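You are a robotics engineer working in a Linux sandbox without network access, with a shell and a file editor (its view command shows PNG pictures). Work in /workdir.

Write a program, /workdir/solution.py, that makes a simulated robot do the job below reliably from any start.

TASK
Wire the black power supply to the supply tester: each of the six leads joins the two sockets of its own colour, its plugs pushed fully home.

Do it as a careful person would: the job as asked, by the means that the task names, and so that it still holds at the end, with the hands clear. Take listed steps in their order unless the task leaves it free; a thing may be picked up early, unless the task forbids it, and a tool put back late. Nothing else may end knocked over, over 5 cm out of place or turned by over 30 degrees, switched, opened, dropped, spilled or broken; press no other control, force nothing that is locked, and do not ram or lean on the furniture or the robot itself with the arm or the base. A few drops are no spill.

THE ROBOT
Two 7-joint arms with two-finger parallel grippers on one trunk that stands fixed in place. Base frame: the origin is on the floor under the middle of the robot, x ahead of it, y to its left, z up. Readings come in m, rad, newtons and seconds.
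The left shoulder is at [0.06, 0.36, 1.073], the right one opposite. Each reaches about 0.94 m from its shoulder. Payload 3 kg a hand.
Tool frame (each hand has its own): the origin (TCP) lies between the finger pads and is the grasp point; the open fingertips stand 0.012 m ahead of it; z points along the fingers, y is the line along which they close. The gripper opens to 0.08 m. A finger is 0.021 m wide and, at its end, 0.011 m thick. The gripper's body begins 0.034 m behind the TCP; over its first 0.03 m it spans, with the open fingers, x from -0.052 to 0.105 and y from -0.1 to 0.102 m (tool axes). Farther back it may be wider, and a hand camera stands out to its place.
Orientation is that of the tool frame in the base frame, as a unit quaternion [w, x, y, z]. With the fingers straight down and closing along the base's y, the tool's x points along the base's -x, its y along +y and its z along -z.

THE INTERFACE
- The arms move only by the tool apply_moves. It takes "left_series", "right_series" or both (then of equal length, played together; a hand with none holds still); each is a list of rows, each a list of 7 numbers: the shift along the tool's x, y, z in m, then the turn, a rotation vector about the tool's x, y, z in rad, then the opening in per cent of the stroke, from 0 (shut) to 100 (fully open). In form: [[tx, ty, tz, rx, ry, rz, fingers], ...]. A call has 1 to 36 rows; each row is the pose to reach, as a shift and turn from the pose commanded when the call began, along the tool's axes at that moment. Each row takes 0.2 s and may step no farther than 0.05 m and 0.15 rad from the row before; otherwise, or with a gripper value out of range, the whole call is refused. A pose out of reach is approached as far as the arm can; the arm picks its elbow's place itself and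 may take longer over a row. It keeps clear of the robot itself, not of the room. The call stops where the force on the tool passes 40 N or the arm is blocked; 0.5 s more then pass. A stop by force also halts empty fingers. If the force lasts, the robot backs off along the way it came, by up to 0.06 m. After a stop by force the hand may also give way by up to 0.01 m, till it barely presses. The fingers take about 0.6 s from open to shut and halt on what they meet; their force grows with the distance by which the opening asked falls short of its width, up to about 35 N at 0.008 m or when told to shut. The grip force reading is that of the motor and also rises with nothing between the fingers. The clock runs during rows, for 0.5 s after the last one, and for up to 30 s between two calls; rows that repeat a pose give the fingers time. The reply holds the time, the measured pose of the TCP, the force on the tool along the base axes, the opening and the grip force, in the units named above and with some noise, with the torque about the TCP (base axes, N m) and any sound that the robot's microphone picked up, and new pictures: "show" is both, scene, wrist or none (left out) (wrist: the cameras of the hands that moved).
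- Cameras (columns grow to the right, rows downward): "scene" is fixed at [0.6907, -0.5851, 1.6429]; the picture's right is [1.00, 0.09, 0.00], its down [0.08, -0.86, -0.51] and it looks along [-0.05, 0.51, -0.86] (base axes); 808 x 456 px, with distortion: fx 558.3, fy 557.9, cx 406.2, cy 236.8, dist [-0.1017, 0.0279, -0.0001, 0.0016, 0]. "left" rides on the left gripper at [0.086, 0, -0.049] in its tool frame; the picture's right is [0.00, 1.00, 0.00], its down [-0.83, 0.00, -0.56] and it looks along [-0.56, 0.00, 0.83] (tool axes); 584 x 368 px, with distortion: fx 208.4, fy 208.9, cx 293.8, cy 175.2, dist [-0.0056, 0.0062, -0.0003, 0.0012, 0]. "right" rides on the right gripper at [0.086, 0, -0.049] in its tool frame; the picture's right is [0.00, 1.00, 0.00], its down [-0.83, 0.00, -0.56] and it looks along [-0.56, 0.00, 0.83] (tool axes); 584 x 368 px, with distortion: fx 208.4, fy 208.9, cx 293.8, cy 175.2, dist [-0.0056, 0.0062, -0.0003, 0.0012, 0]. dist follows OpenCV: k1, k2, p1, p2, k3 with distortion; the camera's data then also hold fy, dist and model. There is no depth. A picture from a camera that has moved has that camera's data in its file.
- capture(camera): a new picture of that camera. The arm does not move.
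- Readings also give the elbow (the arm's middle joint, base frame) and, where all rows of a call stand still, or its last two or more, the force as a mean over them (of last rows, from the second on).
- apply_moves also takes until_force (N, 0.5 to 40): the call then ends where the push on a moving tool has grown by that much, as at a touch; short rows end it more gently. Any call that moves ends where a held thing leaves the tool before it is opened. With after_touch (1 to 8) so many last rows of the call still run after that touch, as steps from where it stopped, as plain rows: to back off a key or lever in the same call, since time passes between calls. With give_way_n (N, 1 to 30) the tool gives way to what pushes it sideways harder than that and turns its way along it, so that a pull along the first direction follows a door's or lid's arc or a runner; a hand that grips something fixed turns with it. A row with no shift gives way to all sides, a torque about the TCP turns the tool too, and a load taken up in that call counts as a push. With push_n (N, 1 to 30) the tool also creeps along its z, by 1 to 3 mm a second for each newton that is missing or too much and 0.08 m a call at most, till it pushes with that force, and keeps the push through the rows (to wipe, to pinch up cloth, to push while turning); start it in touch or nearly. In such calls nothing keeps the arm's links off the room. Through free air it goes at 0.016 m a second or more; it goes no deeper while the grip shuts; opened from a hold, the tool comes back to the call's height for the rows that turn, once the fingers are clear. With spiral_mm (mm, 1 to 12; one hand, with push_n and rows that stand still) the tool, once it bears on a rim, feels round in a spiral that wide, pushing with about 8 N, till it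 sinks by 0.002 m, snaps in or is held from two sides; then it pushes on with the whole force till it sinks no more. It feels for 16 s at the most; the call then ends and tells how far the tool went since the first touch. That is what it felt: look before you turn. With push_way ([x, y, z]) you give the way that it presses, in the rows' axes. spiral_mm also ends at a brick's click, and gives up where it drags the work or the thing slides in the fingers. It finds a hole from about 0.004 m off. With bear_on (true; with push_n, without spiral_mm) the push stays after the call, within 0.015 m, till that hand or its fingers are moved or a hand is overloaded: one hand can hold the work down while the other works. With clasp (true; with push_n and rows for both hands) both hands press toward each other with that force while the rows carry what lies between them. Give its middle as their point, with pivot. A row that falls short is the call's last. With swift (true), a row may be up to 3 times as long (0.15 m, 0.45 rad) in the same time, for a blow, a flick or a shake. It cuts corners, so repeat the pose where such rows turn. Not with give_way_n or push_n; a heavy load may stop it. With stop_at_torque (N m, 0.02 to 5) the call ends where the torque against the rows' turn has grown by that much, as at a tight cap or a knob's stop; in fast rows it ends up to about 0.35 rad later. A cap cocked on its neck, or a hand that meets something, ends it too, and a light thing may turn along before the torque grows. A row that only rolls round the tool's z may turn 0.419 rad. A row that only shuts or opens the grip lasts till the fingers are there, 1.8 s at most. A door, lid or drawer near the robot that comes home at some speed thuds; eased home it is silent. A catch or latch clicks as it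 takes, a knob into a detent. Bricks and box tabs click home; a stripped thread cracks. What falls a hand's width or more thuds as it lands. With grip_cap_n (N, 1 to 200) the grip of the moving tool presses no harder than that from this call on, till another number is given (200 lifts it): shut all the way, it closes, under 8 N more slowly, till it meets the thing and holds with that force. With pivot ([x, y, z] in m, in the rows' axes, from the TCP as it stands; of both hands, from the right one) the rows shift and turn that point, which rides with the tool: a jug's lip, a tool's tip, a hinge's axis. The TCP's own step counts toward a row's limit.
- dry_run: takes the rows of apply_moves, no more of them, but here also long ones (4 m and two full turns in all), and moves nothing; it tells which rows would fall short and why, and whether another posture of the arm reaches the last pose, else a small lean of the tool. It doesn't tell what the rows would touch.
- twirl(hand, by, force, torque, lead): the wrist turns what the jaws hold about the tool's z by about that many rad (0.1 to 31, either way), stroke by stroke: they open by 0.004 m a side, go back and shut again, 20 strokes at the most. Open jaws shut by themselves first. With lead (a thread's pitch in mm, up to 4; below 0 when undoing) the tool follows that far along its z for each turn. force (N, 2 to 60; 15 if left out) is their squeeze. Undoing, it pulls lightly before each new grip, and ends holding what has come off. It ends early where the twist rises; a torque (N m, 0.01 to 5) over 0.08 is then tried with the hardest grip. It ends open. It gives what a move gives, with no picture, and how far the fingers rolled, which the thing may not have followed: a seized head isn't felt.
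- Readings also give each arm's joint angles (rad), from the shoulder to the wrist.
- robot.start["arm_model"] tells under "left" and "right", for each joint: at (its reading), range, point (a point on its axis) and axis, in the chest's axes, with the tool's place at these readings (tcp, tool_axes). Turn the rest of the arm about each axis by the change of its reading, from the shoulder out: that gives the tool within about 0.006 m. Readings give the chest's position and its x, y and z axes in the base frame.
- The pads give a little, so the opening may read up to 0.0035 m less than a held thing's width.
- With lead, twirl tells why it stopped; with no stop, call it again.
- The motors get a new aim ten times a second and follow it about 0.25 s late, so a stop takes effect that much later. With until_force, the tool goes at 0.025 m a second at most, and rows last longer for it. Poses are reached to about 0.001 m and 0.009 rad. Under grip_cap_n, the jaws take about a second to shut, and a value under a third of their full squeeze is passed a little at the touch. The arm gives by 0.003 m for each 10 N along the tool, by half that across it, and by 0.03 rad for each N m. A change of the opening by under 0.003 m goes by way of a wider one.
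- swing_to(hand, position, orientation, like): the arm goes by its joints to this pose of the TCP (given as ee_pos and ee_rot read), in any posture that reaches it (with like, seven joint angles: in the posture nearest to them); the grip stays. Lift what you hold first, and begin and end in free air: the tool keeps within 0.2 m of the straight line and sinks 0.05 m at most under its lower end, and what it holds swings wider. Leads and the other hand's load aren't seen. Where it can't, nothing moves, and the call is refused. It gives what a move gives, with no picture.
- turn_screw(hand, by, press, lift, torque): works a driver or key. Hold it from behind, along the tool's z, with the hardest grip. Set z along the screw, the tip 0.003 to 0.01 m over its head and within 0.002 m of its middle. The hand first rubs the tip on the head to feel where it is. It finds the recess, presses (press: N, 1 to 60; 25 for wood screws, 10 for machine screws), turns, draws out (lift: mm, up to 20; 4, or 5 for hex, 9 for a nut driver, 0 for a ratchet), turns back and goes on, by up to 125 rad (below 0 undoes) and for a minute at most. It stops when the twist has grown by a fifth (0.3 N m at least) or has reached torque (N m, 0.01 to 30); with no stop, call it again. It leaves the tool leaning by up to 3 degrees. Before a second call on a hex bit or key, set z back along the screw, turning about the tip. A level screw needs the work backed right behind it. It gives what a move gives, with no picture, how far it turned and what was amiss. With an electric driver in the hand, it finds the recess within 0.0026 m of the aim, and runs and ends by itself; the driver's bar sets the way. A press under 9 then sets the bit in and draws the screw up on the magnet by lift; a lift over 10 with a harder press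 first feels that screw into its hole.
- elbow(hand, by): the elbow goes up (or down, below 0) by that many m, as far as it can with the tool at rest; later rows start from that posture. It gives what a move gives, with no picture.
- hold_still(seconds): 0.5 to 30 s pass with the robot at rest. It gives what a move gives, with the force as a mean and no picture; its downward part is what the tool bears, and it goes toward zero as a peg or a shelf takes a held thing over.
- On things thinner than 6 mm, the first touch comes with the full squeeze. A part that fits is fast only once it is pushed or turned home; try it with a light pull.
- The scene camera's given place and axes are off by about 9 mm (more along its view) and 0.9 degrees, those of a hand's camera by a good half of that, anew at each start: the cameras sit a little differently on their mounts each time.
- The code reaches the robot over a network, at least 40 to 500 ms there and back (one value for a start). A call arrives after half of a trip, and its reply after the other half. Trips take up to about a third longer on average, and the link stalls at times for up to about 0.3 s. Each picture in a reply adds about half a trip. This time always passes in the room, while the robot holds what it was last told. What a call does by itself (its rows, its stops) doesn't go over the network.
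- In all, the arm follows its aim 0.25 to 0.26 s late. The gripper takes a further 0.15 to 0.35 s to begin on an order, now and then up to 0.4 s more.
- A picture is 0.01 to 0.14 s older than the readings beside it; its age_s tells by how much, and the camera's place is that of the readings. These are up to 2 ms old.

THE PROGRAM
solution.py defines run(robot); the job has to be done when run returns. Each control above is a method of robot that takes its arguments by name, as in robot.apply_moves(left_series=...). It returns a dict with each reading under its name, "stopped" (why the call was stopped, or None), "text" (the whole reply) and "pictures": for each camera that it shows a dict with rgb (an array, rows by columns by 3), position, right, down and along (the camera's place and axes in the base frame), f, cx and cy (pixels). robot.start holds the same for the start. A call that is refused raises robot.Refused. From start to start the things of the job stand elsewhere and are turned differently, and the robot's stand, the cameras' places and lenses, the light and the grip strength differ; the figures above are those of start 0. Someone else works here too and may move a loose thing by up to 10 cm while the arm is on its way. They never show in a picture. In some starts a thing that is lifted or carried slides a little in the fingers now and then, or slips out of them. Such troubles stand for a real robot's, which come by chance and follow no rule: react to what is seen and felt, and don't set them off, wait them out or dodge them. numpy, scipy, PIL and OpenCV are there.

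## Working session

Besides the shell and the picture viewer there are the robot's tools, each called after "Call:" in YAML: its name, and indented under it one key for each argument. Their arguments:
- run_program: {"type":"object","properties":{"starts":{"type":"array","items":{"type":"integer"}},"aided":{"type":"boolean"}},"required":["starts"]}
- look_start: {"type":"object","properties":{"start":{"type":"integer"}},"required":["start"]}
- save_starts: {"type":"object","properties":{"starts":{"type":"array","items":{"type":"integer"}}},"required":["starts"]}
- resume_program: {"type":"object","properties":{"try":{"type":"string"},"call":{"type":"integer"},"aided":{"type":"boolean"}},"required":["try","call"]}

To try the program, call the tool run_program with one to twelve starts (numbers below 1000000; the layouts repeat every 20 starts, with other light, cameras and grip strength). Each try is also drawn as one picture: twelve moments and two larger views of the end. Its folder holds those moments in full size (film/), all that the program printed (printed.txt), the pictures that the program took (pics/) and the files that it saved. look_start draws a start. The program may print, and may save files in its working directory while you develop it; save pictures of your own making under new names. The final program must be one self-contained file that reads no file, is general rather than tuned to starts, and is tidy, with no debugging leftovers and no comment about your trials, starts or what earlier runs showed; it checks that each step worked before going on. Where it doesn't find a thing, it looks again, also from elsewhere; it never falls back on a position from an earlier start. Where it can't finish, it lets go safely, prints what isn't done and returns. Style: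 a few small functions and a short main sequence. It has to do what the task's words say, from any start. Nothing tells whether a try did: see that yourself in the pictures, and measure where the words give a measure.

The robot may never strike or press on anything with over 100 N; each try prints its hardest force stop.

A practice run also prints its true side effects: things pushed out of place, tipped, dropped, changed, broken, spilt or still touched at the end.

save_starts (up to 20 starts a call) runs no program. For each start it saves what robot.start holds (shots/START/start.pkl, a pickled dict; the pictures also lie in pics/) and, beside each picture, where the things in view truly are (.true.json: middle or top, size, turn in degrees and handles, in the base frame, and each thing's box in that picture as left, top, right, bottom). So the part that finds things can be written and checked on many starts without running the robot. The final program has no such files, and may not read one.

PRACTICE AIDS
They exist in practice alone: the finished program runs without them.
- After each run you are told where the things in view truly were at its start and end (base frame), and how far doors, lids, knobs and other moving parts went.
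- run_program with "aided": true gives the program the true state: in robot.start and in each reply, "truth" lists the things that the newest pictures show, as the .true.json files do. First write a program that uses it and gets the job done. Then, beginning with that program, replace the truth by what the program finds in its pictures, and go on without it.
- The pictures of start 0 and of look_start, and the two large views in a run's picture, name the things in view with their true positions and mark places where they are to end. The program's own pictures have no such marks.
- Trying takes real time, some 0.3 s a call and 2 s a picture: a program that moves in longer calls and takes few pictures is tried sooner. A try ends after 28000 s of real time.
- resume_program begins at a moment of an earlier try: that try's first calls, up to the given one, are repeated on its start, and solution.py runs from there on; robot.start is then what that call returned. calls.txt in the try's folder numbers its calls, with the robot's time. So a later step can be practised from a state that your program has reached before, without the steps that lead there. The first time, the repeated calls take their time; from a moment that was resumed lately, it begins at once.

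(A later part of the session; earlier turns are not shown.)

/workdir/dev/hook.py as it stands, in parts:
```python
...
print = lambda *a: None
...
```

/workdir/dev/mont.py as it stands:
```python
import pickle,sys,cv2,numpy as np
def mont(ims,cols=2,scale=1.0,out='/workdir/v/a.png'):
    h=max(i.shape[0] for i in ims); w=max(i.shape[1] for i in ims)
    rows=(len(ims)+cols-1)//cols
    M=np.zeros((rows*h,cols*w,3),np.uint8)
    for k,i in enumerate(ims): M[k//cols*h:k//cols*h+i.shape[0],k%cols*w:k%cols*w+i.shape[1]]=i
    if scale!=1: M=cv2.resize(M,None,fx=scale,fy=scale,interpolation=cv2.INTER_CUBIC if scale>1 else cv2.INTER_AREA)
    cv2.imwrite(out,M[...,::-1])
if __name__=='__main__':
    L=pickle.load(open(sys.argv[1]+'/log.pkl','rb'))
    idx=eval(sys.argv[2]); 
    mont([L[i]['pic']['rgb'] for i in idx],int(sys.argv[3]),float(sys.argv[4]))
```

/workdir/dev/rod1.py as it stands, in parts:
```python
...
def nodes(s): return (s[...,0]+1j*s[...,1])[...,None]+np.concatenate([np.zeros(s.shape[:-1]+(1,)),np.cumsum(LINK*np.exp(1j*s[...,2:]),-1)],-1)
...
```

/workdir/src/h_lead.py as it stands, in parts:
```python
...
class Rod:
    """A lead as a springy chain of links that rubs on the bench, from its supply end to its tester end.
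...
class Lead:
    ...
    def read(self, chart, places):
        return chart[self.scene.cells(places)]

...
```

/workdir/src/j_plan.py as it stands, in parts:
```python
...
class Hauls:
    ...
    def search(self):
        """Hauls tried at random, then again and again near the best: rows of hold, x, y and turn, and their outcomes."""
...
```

```bash
cd /workdir/dev; cat > cmp.py <<'E'
# predicted against actual plug places after each haul
from lib import *
import re
for run in sys.argv[1:]:
    S=pickle.load(open(f'/workdir/runs/{run}/scenes.pkl','rb')); txt=open(f'/workdir/runs/{run}/notes.txt').read()
    parts=re.split(r'SCENE \d+',txt)[1:]; print(run)
    for k,(s,nxt) in enumerate(zip(S,parts[1:])):
        m=s.get('move')
        if not m or m['kind']!='Haul': continue
        z=Rod.nodes(Rod,m['shape']); e=re.search(r'ENDS (\w+) (.*)',nxt)
        if not e or e[1]!=m['end'][0]: continue
        out=[]
        for d,seen,p,cov in eval(e[2]):
            q=z[0] if d=='supply' else z[-1]
            out.append('%s%s (%.2f,%.2f) err(%.0f,%.0f)%s'%(d[0],'' if seen else '?',q.real,q.imag,100*(p[0]-q.real),100*(p[1]-q.imag),' #' if '#' in cov else ''))
        print(' ',k,e[1][0],'k',m['k'],'minx %.2f'%z.real.min(),' '.join(out),'->',(S[k+1].get('move') or {}).get('kind'))
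E
python3 cmp.py 017_start0 017_start6 017_start5 017_start11 | sed 's/0\././g'
```

```text
017_start0
  2 b k 21 minx -.33 s? (-.14,.10) err(-19,-12) t (-.12,.04) err(1,-0) -> Haul
  3 b k 23 minx -.35 s? (-.16,.06) err(-15,-12) t (-.15,-.01) err(-1,2) -> Haul
  4 b k 11 minx -.43 s? (-.20,.01) err(-13,-8) t (-.24,-.04) err(1,-2) -> Haul
  5 b k 10 minx -.41 s? (-.23,-.00) err(-13,-7) t (-.23,-.11) err(2,-4) -> Haul
  6 b k 21 minx -.30 s? (-.22,.04) err(-11,-16) t (-.26,.09) err(5,-24) -> Haul
  7 b k 11 minx -.30 s (-.21,.11) err(-3,-2) # t (-.24,.18) err(-2,-0) -> Carry
  10 g k 27 minx -.32 s (-.18,.03) err(-4,-2) t (-.22,-.00) err(-2,0) -> Haul
  11 g k 23 minx -.33 s (-.11,-.09) err(1,2) t (-.13,-.14) err(1,0) -> Carry
  15 y k 21 minx -.33 s (-.17,.01) err(0,-0) t (-.13,-.05) err(1,-2) -> Carry
  18 p k 19 minx -.33 s (-.21,.01) err(-0,-1) t (-.13,-.08) err(0,-2) -> Carry
  21 r k 19 minx -.28 s? (-.28,-.04) err(-5,-7) t (-.24,-.01) err(10,12) # -> Haul
017_start6
  2 b k 12 minx -.41 s (-.17,.09) err(12,6) t (-.18,.04) err(-0,-4) -> Haul
  3 b k 8 minx -.34 s (-.14,.05) err(-1,-0) # t (-.19,.01) err(1,-1) -> Carry
  6 g k 27 minx -.32 s (-.18,.05) err(-3,-1) t (-.23,.03) err(1,0) -> Haul
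  7 g k 23 minx -.32 s (-.10,-.02) err(0,-3) t (-.11,-.09) err(-0,-1) -> Carry
  11 y k 23 minx -.30 s (-.21,.01) err(0,-0) t (-.16,-.03) err(2,-2) -> Carry
  14 p k 27 minx -.30 s (-.16,-.07) err(1,-4) t (-.12,-.12) err(0,2) -> Haul
  15 p k 21 minx -.31 s (-.15,-.09) err(3,2) t (-.25,-.02) err(12,-9) -> Haul
  16 p k 15 minx -.34 s (-.16,-.05) err(-9,-7) t (-.21,-.11) err(-2,2) -> Haul
  17 p k 15 minx -.32 s (-.10,-.12) err(-1,2) t (-.16,-.17) err(5,3) -> Haul
  18 p k 13 minx -.27 s (-.08,-.13) err(-10,-7) t (-.18,-.22) err(-3,-0) -> Haul
  19 p k 10 minx -.32 s (-.11,-.15) err(0,1) t (-.17,-.24) err(8,7) -> Haul
  20 p k 12 minx -.28 s (-.07,-.16) err(-4,-5) t (-.12,-.24) err(-1,-1) -> Haul
  22 r k 17 minx -.33 s (-.22,.30) err(5,-7) t (-.11,.18) err(1,0) # -> Haul
  23 r k 29 minx -.31 s (-.25,.09) err(4,1) t (-.20,.08) err(0,-1) -> Haul
  24 r k 9 minx -.32 s (-.25,.08) err(0,0) t (-.20,.07) err(-1,0) -> Carry
  28 p k 9 minx -.27 s (-.15,-.15) err(-5,-0) t (-.21,-.16) err(-2,-2) -> Haul
017_start5
  2 b k 10 minx -.32 s (-.17,.09) err(0,1) t (-.12,.05) err(2,0) # -> Carry
  5 g k 10 minx -.33 s (-.15,.06) err(-2,1) t (-.11,-.20) err(0,-1) -> Carry
  8 y k 10 minx -.38 s (-.14,-.05) err(5,-0) # t (-.15,-.16) err(-2,-6) -> Haul
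  9 y k 10 minx -.32 s (-.08,-.16) err(1,-0) t (-.15,-.25) err(1,-0) -> Carry
  11 y k 7 minx -.30 t (-.25,.06) err(3,-3) -> Haul
  12 y k 17 minx -.25 t (-.24,-.02) err(4,2) # -> Haul
  13 y k 17 minx -.25 t (-.24,-.02) err(5,3) -> Haul
  14 y k 15 minx -.25 t (-.24,-.02) err(5,3) -> Haul
  16 p k 19 minx -.32 s (-.16,-.01) err(0,2) # t (-.12,-.09) err(-2,1) -> Haul
  17 p k 13 minx -.32 s (-.24,.10) err(-0,0) # t (-.10,-.07) err(-2,0) -> Carry
  19 p k 15 minx -.32 s (-.18,-.01) err(-0,3) # t (-.14,-.07) err(-1,2) -> Carry
  21 p k 25 minx -.34 s (-.20,-.01) err(1,3) # t (-.15,-.10) err(1,-1) -> Carry
  24 r k 21 minx -.28 s (-.25,.11) err(-2,6) t? (-.18,.11) err(0,-4) # -> Carry
017_start11
  2 b k 12 minx -.34 s (-.12,.05) err(-2,1) t (-.18,-.01) err(2,2) # -> Carry
  4 b k 8 minx -.24 t (-.11,.05) err(0,-0) # -> Carry
  6 g k 19 minx -.32 s (-.12,-.20) err(0,-0) t (-.17,-.24) err(0,0) -> Carry
  8 g k 17 minx -.25 t? (-.25,.02) err(-10,8) -> Haul
  9 g k 8 minx -.26 t (-.26,.01) err(-1,-0) -> Carry
  11 y k 23 minx -.33 s (-.09,-.09) err(-0,0) t (-.11,-.15) err(-1,-1) -> Carry
  14 y k 19 minx -.23 t? (-.23,-.04) err(-11,13) -> Haul
  15 y k 8 minx -.25 t (-.25,-.03) err(3,4) -> None
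  20 p k 21 minx -.31 s (-.12,-.03) err(1,13) # t (-.08,-.12) err(-0,-7) -> Haul
  21 p k 15 minx -.33 s (-.11,-.06) err(-3,12) # t (-.10,-.16) err(1,-0) -> Carry
  23 p k 15 minx -.19 s (-.13,-.02) err(-1,8) # -> Haul
  24 p k 15 minx -.22 s (-.21,.04) err(7,3) # -> Haul
  25 p k 11 minx -.19 s (-.13,-.02) err(-0,9) # -> Haul
  27 r k 25 minx -.33 s (-.20,.02) err(0,-6) t? (-.12,-.06) err(-5,9) -> None
  30 r k 19 minx -.32 s (-.22,.05) err(1,-1) t? (-.16,-.03) err(-4,-6) -> Carry
  32 r k 10 minx -.25 t (-.21,-.00) err(-1,0) -> Carry
```

View /workdir/runs/017_start6/film.png

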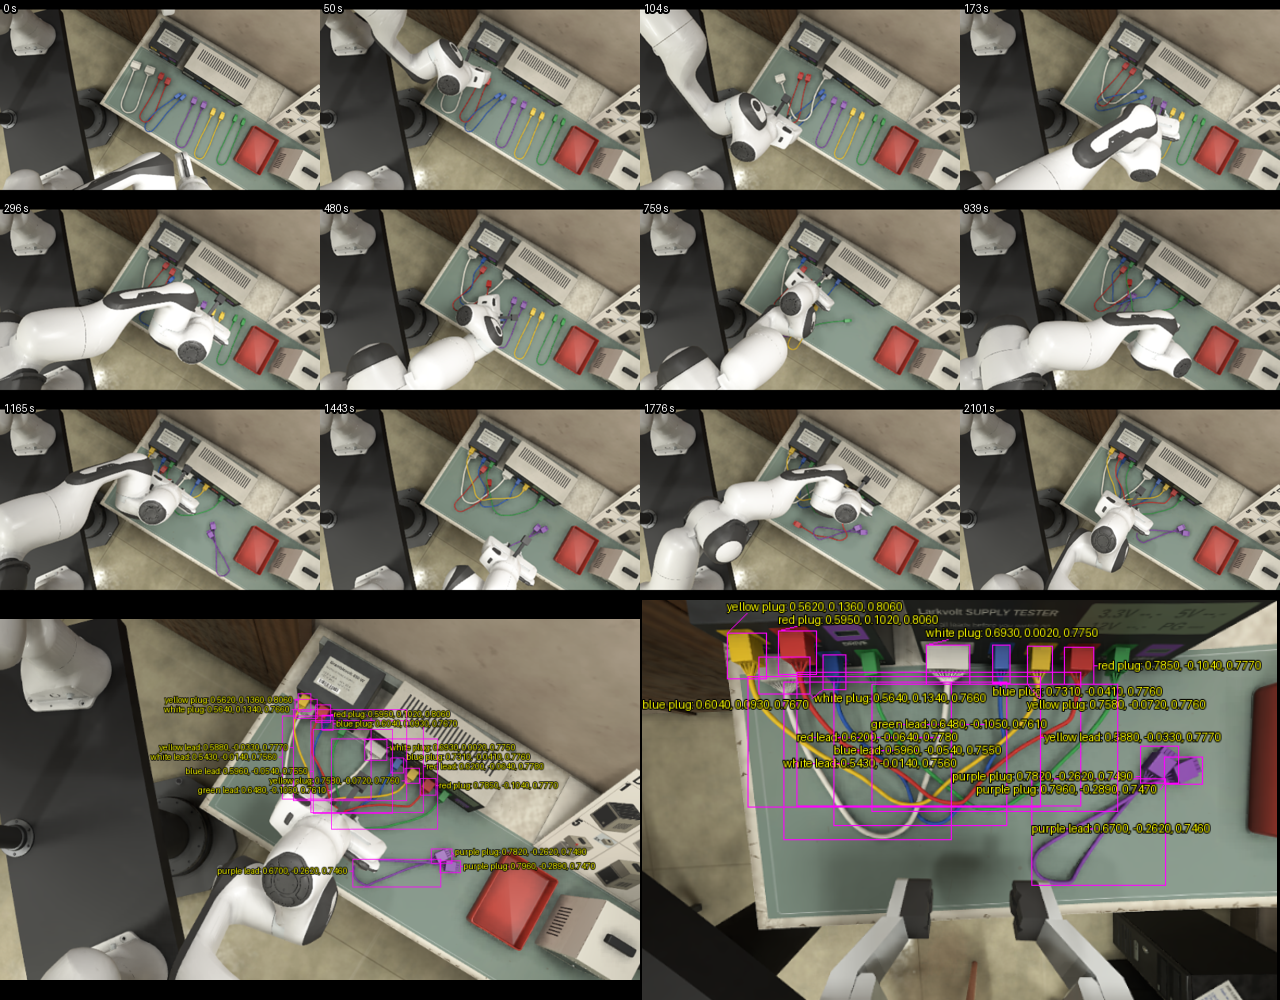

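```bash
cd /workdir; python3 - <<'E'
import re
def show(run,ks,pat):
    parts=re.split(r'(?=\[\d+ \d+ v\d+\] SCENE)',open(f'runs/{run}/notes.txt').read())[1:]
    for k in ks:
        print('--',run,k)
        for l in parts[k].split('\n'):
            if re.search(pat,l): print(re.sub(r' +',' ',re.sub(r'^\[.*?\] ','',l)).replace('0.','.')[:170])
show('017_start5',[18,20],'plug |pinch|width|hold|ready|pushed|apply|track')
show('017_start0',[13],'plug |pinch|width|hold|ready|pushed|apply')
show('017_start19',[8,16],'plug |pinch|width|hold|SETB|apply')
show('017_start0',[3],'plug |solid|ENDS')
show('017_start6',[15,17,19],'plug |solid|ENDS|grips')
E
```

```text
-- 017_start5 18
plug purple .716 .7447 [-.1223 -.0802 .0071 -.0093 -.1385 .7252] err [.9 1. .5] 2 tilt 90
plug purple .6989 .8602 [-.242 .0939 .0072 .0935 .0496 1.3773] err [ .8 -.1 .6] 2 tilt 90
plug purple .8095 .8673 [-.1231 -.0808 .0067 .0435 -.0919 .6885] err [. 1.1 .2] 0 tilt 90
plug purple .7577 .8696 [-.2421 .095 .0064 -.0463 -.0924 1.3164] err [ 1.7 .3 -.2] -2 tilt 90
pinch .035 True [. .0001 .0005] .7555 [ .2 -.5 .8]
 width .0223 .023
hold .6571 [-.8 -. 1.5] [ . -3. -.5] err [-1.9 .5 6.5] 1 tilt 132
track tester 74 [-.0001 -.0001 -.0013]
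ready [-.0135 -.0004 .0001 .0064 -.0034 .0025] [-.4 -1.7 3.9]
 apply_moves None stopped in row 4 (right hand): it sank and bears again, or is held from two sides; the commanded pose is now t ['the right tool went since the first tou
pushed False [-.0057 -.0013 .0042 .0243 -.0252 .0206] [ .5 -.7 -.3]
pushed False [-.0018 -.0025 .0045 .0239 -.0209 .0205] [-17.3 -1.3 3.7] again
hold .6857 [ .4 -.3 -.1] [ . -2.3 -.4] err [-3.2 -.1 17.8] 1 tilt 131
track tester 74 [ .0019 -.0019 .0191]
ready [-.013 .0004 -.0001 .0012 .003 .0036] [-.9 -.4 3.9]
 apply_moves None stopped in row 4 (right hand): it sank and bears again, or is held from two sides; the commanded pose is now t ['the right tool went since the first tou
pushed False [-.0053 -.0008 .0045 -.0386 -.006 .0651] [-1.8 -1.7 .8]
pushed False [-.0011 -.0024 .0047 -.0361 -.0049 .0658] [-17. -1.9 4.4] again
 apply_moves None stopped in row 3 (right hand): the force on the tool changed by as much as was asked; the commanded pose now l []
 apply_moves None stopped in row 1 (right hand): the force on the tool changed by as much as was asked; the commanded pose now l []
SETBACK the purple plug does not latch in the tester
track supply 63 [-.0002 .0001 .0008]
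track tester 74 [ .002 -.0012 .0227]
-- 017_start5 20
plug purple .7491 .8021 [-.1457 -.0602 .0072 -.0167 -.1201 1.1304] err [ .1 -2.1 -3.4] -3 tilt 107
plug purple .7397 .8211 [-.1479 -.056 .0071 .0534 .1169 1.2381] err [ 3.2 1.6 -3.4] 3 tilt 107
plug purple .6074 .5263 [-.1819 .0059 .0074 .0504 -.0121 1.1961] err [.5 1. .8] 3 tilt 90
plug purple .7737 .8163 [-.1492 -.0608 .0077 .0259 .0056 1.2012] err [-1.7 1. -2.8] 1 tilt 107
plug purple .6788 .4742 [-.1815 .0065 .0071 .0546 .0373 1.1635] err [1.2 .9 .6] 1 tilt 90
pinch .031 True [ .0007 -.0004 -.0017] .7578 [-.2 1.7 -.1]
 width .0223 .023
hold .898 [-. .7 3.3] [ -.3 -17.7 .4] err [-2. -.1 -2.3] 1 tilt 109
track tester 73 [ .0002 -.0001 -.0019]
ready [-.0121 .0004 .0002 -.0003 -.0043 -.0047] [-.1 .6 -.5]
 apply_moves None stopped in row 4 (right hand): it sank and bears again, or is held from two sides; the commanded pose is now t ['the right tool went since the first tou
pushed False [-.006 -.0004 -.0039 .009 .0109 -.0168] [-.6 -1. -.5]
pushed False [-.0017 -.0015 -.004 .0109 .0128 -.0209] [-12.2 -8.1 1. ] again
hold .7347 [1.4 .1 4.8] [-. 1.1 -. ] err [-1.6 .3 2.5] -0 tilt 110
track tester 74 [ .0018 -.0016 .0184]
ready [-.0131 -.0006 -.0006 -.0031 -.0012 .0004] [ .1 -.4 . ]
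 apply_moves None stopped in row 4 (right hand): it sank and bears again, or is held from two sides; the commanded pose is now t ['the right tool went since the first tou
pushed False [-.0003 -.0016 .002 .0087 .0139 .0039] [ 3. . -.7]
pushed False [ .0019 -.0024 .0019 .0051 .0153 .003 ] [-19.6 -12.5 3.3] again
SETBACK the purple plug does not latch in the tester
track supply 64 [ .0001 -.0001 .0011]
track tester 71 [ .003 -.0014 .0288]
-- 017_start0 13
plug green .8414 .9341 [-.148 -.0398 .0073 -.0114 .0243 -1.2333] 
plug green .8811 .8021 [-.148 -.0381 .0067 -.0492 -.0362 -1.2306] 
pinch .028 True [.0026 .0021 .0006] .7558 [-1.1 -1.6 5. ]
 width .0146 .016
hold .907 [-2. -.1 -5.4] [ . 1. -.] 
ready [-.0132 -.0005 -.0009 .0034 .0013 .0031] [ .6 .1 -.5]
 apply_moves None stopped in row 4 (right hand): it sank and bears again, or is held from two sides; the commanded pose is now t ['the right tool went since the first tou
pushed False [-.0034 -. -.0027 -.0053 .0128 -.0054] [-.7 -1.8 -.5]
 apply_moves None stopped in row 2 (right hand): the force on the tool passed its limit at 40 N (the readings are from after the []
pushed False [-.0034 -.0001 -.0026 -.0085 .0115 -.0036] [-4.9 -2. 1.4] again
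hold .8537 [-.2 -.5 -1.2] [-. 1.9 .2] 
ready [-.0133 -.0006 -.0008 -.0053 .0054 -.0063] [ .8 -.2 .4]
 apply_moves None stopped in row 4 (right hand): it sank and bears again, or is held from two sides; the commanded pose is now t ['the right tool went since the first tou
pushed False [-.0044 .0008 -.0026 -.0089 .0143 -.0126] [-.6 -.9 .5]
 apply_moves None stopped in row 2 (right hand): the force on the tool passed its limit at 40 N (the readings are from after the []
pushed False [-.0044 .0008 -.0026 -.0071 .0136 -.0122] [-4.9 -3.3 1.8] again
SETBACK the green plug does not latch in the tester
-- 017_start19 8
plug green .6833 .7033 [-.1836 -.1246 .0076 .0858 -.1075 -1.7351] 
plug green .682 .7391 [-.182 -.1234 .0076 -.0969 .159 -1.8136] 
pinch .028 True [-.0011 .0007 -.0006] .7564 [ .5 .3 -.2]
 width .0198 .016
SETBACK the fingers closed to .0198 m on the green plug
-- 017_start19 16
plug purple .659 .6463 [-.2359 -.0654 .0071 -.0398 .0207 -1.7455] err [-.5 -1.6 1.1] -2 tilt 90
plug purple .706 .68 [-.2327 -.0636 .007 -.0687 -.0941 -1.7071] err [-2.7 1.3 1. ] -0 tilt 90
pinch .035 True [ .0002 -.0009 -.0005] .757 [-.1 .1 -.1]
 width .0228 .023
hold .4355 [ .7 -.1 -4.8] [-.1 .5 -.2] err [-1.9 .5 -.7] 1 tilt 82
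SETBACK the purple plug sits askew in the fingers
-- 017_start0 3
plug blue .9008 .956 [-.1268 .0853 .0074 -.0506 -.0235 .3354] err [ .2 -1.2 -.1] -1 tilt 90
plug blue .8774 .9121 [-.1148 .0282 .0073 -.0608 -.0183 .3699] err [ .8 -.9 -1.2] -1 tilt 89
 solid 1.0
 solid 1.0
plug blue .8724 .7222 [-.1164 .0282 .0075 .0741 .027 .4207] err [-.6 -.4 -1.1] 2 tilt 89
plug blue .8696 .9884 [-.1266 .0854 .0073 .0454 -.0163 .3676] err [ .4 -1.1 -.2] 1 tilt 90
 solid 1.0
 solid 1.0
plug blue .8879 .9889 [-.1268 .085 .0073 .0531 .0661 .392 ] err [ .1 -1.4 -.2] 2 tilt 90
plug blue .8772 .9556 [-.1155 .028 .0073 .0011 .023 .4455] err [ .1 -.9 -1.2] 3 tilt 89
 solid 1.0
 solid 1.0
plug blue .9113 .8315 [-.1163 .0272 .0073 -.0516 -.0491 .4543] err [-.9 -1.4 -1.2] 4 tilt 89
plug blue .8517 .9579 [-.128 .0845 .0074 .0017 .0037 .3566] err [-1.2 -1.4 -.1] 0 tilt 90
 solid 1.0
 solid 1.0
plug blue .8565 .9205 [-.1154 .028 .0072 -.0479 -.0704 .423 ] err [ .2 -1. -1.3] 2 tilt 89
plug blue .8146 .6591 [-.1268 .0855 .0074 -.0356 -.0112 .3167] err [ .2 -.9 -.1] -2 tilt 90
 solid 1.0
 solid 1.0
ENDS blue [('supply', False, [-.328, -.022], '................................'), ('tester', True, [-.106, .031], '..............................')]
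-- 017_start6 15
plug purple .6599 .7761 [-.1612 -.1182 .0075 .0481 .0425 1.2109] err [-24.5 1.1 .6] -174 tilt 93
plug purple .5863 .4157 [-.1223 -.1085 .0073 -.083 .017 .7038] err [-25.3 .1 1.4] 176 tilt 90
 solid 1.0
plug purple .748 .8588 [-.1237 -.1092 .0073 -.0807 -.1021 .7976] err [-23.8 -.3 1.3] -178 tilt 90
plug purple .7343 .7363 [-.1632 -.1189 .0074 .0765 -.0108 1.1169] err [-23. -.4 .5] -179 tilt 93
 solid 1.0
 solid 1.0
ENDS purple [('supply', True, [-.158, -.11], '................................'), ('tester', True, [-.117, -.103], '..................')]
 grips supply 30 [.0074 .0485] False False .0449
 grips supply 35 [.0074 .0485] False False .0402
 grips supply 40 [.0074 .0485] False False .0255
 grips tester 30 [.0485 .0041] False False .0334
 grips tester 35 [.0485 .0041] False False .0327
 grips tester 40 [.0485 .0041] False False .0323
-- 017_start6 17
plug purple .6701 .6988 [-.2463 -.1113 .0072 -.0604 -.0223 -1.1466] err [-24.3 -.8 1.2] 177 tilt 90
plug purple .5827 .9298 [-.238 -.0791 .0075 -.0059 .0287 -.7474] err [-25.1 1. .5] -178 tilt 93
 solid 1.0
 solid .9889
ENDS purple [('supply', True, [-.243, -.12], '............................'), ('tester', True, [-.231, -.085], '.........................')]
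 grips supply 30 [.0485 .0072] False False .0999
 grips supply 35 [.0485 .0074] False False .1069
 grips supply 40 [.0485 .0074] False False .1144
 grips tester 30 [.0043 .0485] False False .1295
 grips tester 35 [.0043 .0485] False False .1324
 grips tester 40 [.0043 .0485] False False .1354
-- 017_start6 19
plug purple .6705 .7297 [-.2077 -.2117 .0073 -.0572 .0689 -1.6883] err [-24.2 -.3 1.3] 178 tilt 90
plug purple .5496 .8116 [-.1847 -.1891 .0073 .0286 -.0558 -1.3633] err [-23.5 2.5 .4] 177 tilt 94
 solid 1.0
 solid .9889
ENDS purple [('supply', True, [-.183, -.198], '................................'), ('tester', True, [-.209, -.221], '................................')]
 grips supply 30 [.0043 .0485] False False .0439
 grips supply 35 [.0043 .0485] False False .0498
 grips supply 40 [.0043 .0485] False False .0562
 grips tester 30 [.0485 .0077] False False .0439
 grips tester 35 [.0485 .0077] False False .0481
 grips tester 40 [.0485 .0079] False False .0517
```

```bash
cd /workdir; head -30 dev/x_latch.py; grep -n "mount" runs/017_start5/notes.txt | cut -c1-250; grep -n "SCENE 11\b\|SCENE 18\b" -B3 runs/017_start5/notes.txt | cut -c1-150; sed -n '395,402p' runs/017_start5/calls.txt; nproc; free -g | head -2
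```

```text
def state(arm, bench, tag):
    arm.go(arm.aim, show="both")
    out=[]
    for d,c in sorted(bench.filled):
        so=bench.socket(d,c); P=[t for t in NOW['truth'] if t['name']==c+' plug']
        if not P: continue
        t=min(P,key=lambda t:np.linalg.norm(t['centre']-so[:3,3])); e=seen_from(so,t['centre'])*1000
        out.append('%s%s %.1f,%.1f,%.1f y%.0f t%.0f'%(d[0],c[0],e[0]+12.5,e[1],e[2],(t['yaw']+90-np.degrees(heading_of(so))+180)%360-180,t['tilt']-90))
    note('STATE',tag,' | '.join(out))
def reseat(crew,d,c):
    bench=crew.bench; so=bench.socket(d,c); tool=so@shift(-.002,.002*(c=='white' and d=='tester'))@grip_on(30)
    arm=crew.approach([raised(tool,bench.height+CARRY),tool])
    w=pinch(arm,tool,WIDTH[c]+.017,.004); state(arm,bench,'gripped %.4f'%w)
    l=push(arm,so,24 if c=='white' else 18); note('REPUSH',d,c,l,vector_of(between(tool,arm.pose)),arm.reading('ft_force')@so[:3,:3])
    state(arm,bench,'pushed')
    if not l:
        arm.move(pose(0.008*so[:3,0])@arm.aim,stride=.002,rest=5); note('AGAIN',arm.reply.get('heard'),vector_of(between(tool,arm.pose)),arm.reading('ft_force')@so[:3,:3]); state(arm,bench,'again')
        arm.move(pose(-0.002*so[:3,0])@arm.pose)
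    v=[t for t in NOW['truth'] if t['name']=='blue plug']
    release(arm,.003,raised(pose(-.008*so[:3,0])@arm.aim,bench.height+SAFE)); state(arm,bench,'after')
def press(crew,d,c,back,depths):
    bench=crew.bench; so=bench.socket(d,c); tool=so@shift(-back,0,.016)@lean(30)@shift(z=-.004)
    arm=crew.approach([raised(tool,bench.height+CARRY),tool]); arm.grip(0); arm.go(shift(z=.01)@tool)
    for z in depths:
        arm.move(shift(z=-z)@tool,stride=.004,rest=3); f=arm.reading('ft_force')@so[:3,:3]
        state(arm,bench,'down %s %.3f %s'%(c,z,f.round(1)))
        arm.move(shift(z=.012)@tool,rest=3); state(arm,bench,'   up')
    arm.move(raised(arm.aim,bench.height+SAFE))
def run(robot):
6:[14 23 v7] mount left 5 [-0.0038  0.0012 -0.0056  0.0004 -0.0056  0.0017] 0.1626 [array([ 0.7009, -0.1426,  0.7405,  0.7179]), array([0.534 , 0.0387, 0.7405, 0.783 ])]
60:[86 185 v24] mount right 3 [ 0.0037 -0.0043 -0.0044 -0.0032  0.0098 -0.0014] 0.2134 [array([ 0.7013, -0.1411,  0.7405,  0.7146]), array([0.5338, 0.0402, 0.7405, 0.7812])]
277-[389 870 v88] SURVEY -0.0936 -0.1 1.0 right
278-[389 870 v88] track supply 62 [ 0.001   0.0006 -0.0013]
279-[389 870 v88] track tester 77 [-0.0001 -0.0001 -0.0001]
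280:[389 870 v88] SCENE 11 6284
--
406-[590 1274 v130] SURVEY -0.066 -0.05 1.0 right
407-[590 1274 v130] track supply 64 [ 0.0001 -0.     -0.0016]
408-[590 1274 v130] track tester 77 [0.0001 0.0001 0.0007]
409:[590 1274 v130] SCENE 18 7169
395 890.6 s apply_moves
396 891.7 s apply_moves
397 892.8 s apply_moves
398 894.0 s apply_moves
399 896.5 s apply_moves
400 897.4 s apply_moves
401 899.2 s apply_moves
402 904.8 s apply_moves
2
               total        used        free      shared  buff/cache   available
Mem:               3           0           3           0           0           3
```

```bash
cd /workdir; ls; wc -l src/*.py dev/hook.py; cat dev/mk; df -h /workdir | tail -1; du -sh /workdir
```

```text
cache
dev
pics
runs
shots
solution.py
src
src_010
src_011
start0
v
  126 src/a_head.py
  132 src/b_arm.py
  160 src/c_view.py
  108 src/d_panel.py
  100 src/e_plug.py
  290 src/f_bench.py
  123 src/g_crew.py
  153 src/h_lead.py
   71 src/i_grasp.py
  176 src/j_plan.py
  229 src/k_steps.py
   61 dev/hook.py
 1729 total
#!/bin/bash
cd /workdir; cat src/[a-z]_*.py "$@" dev/hook.py > solution.py
/dev/vda        252G  1.9G   80G   3% /
431M	/workdir
```

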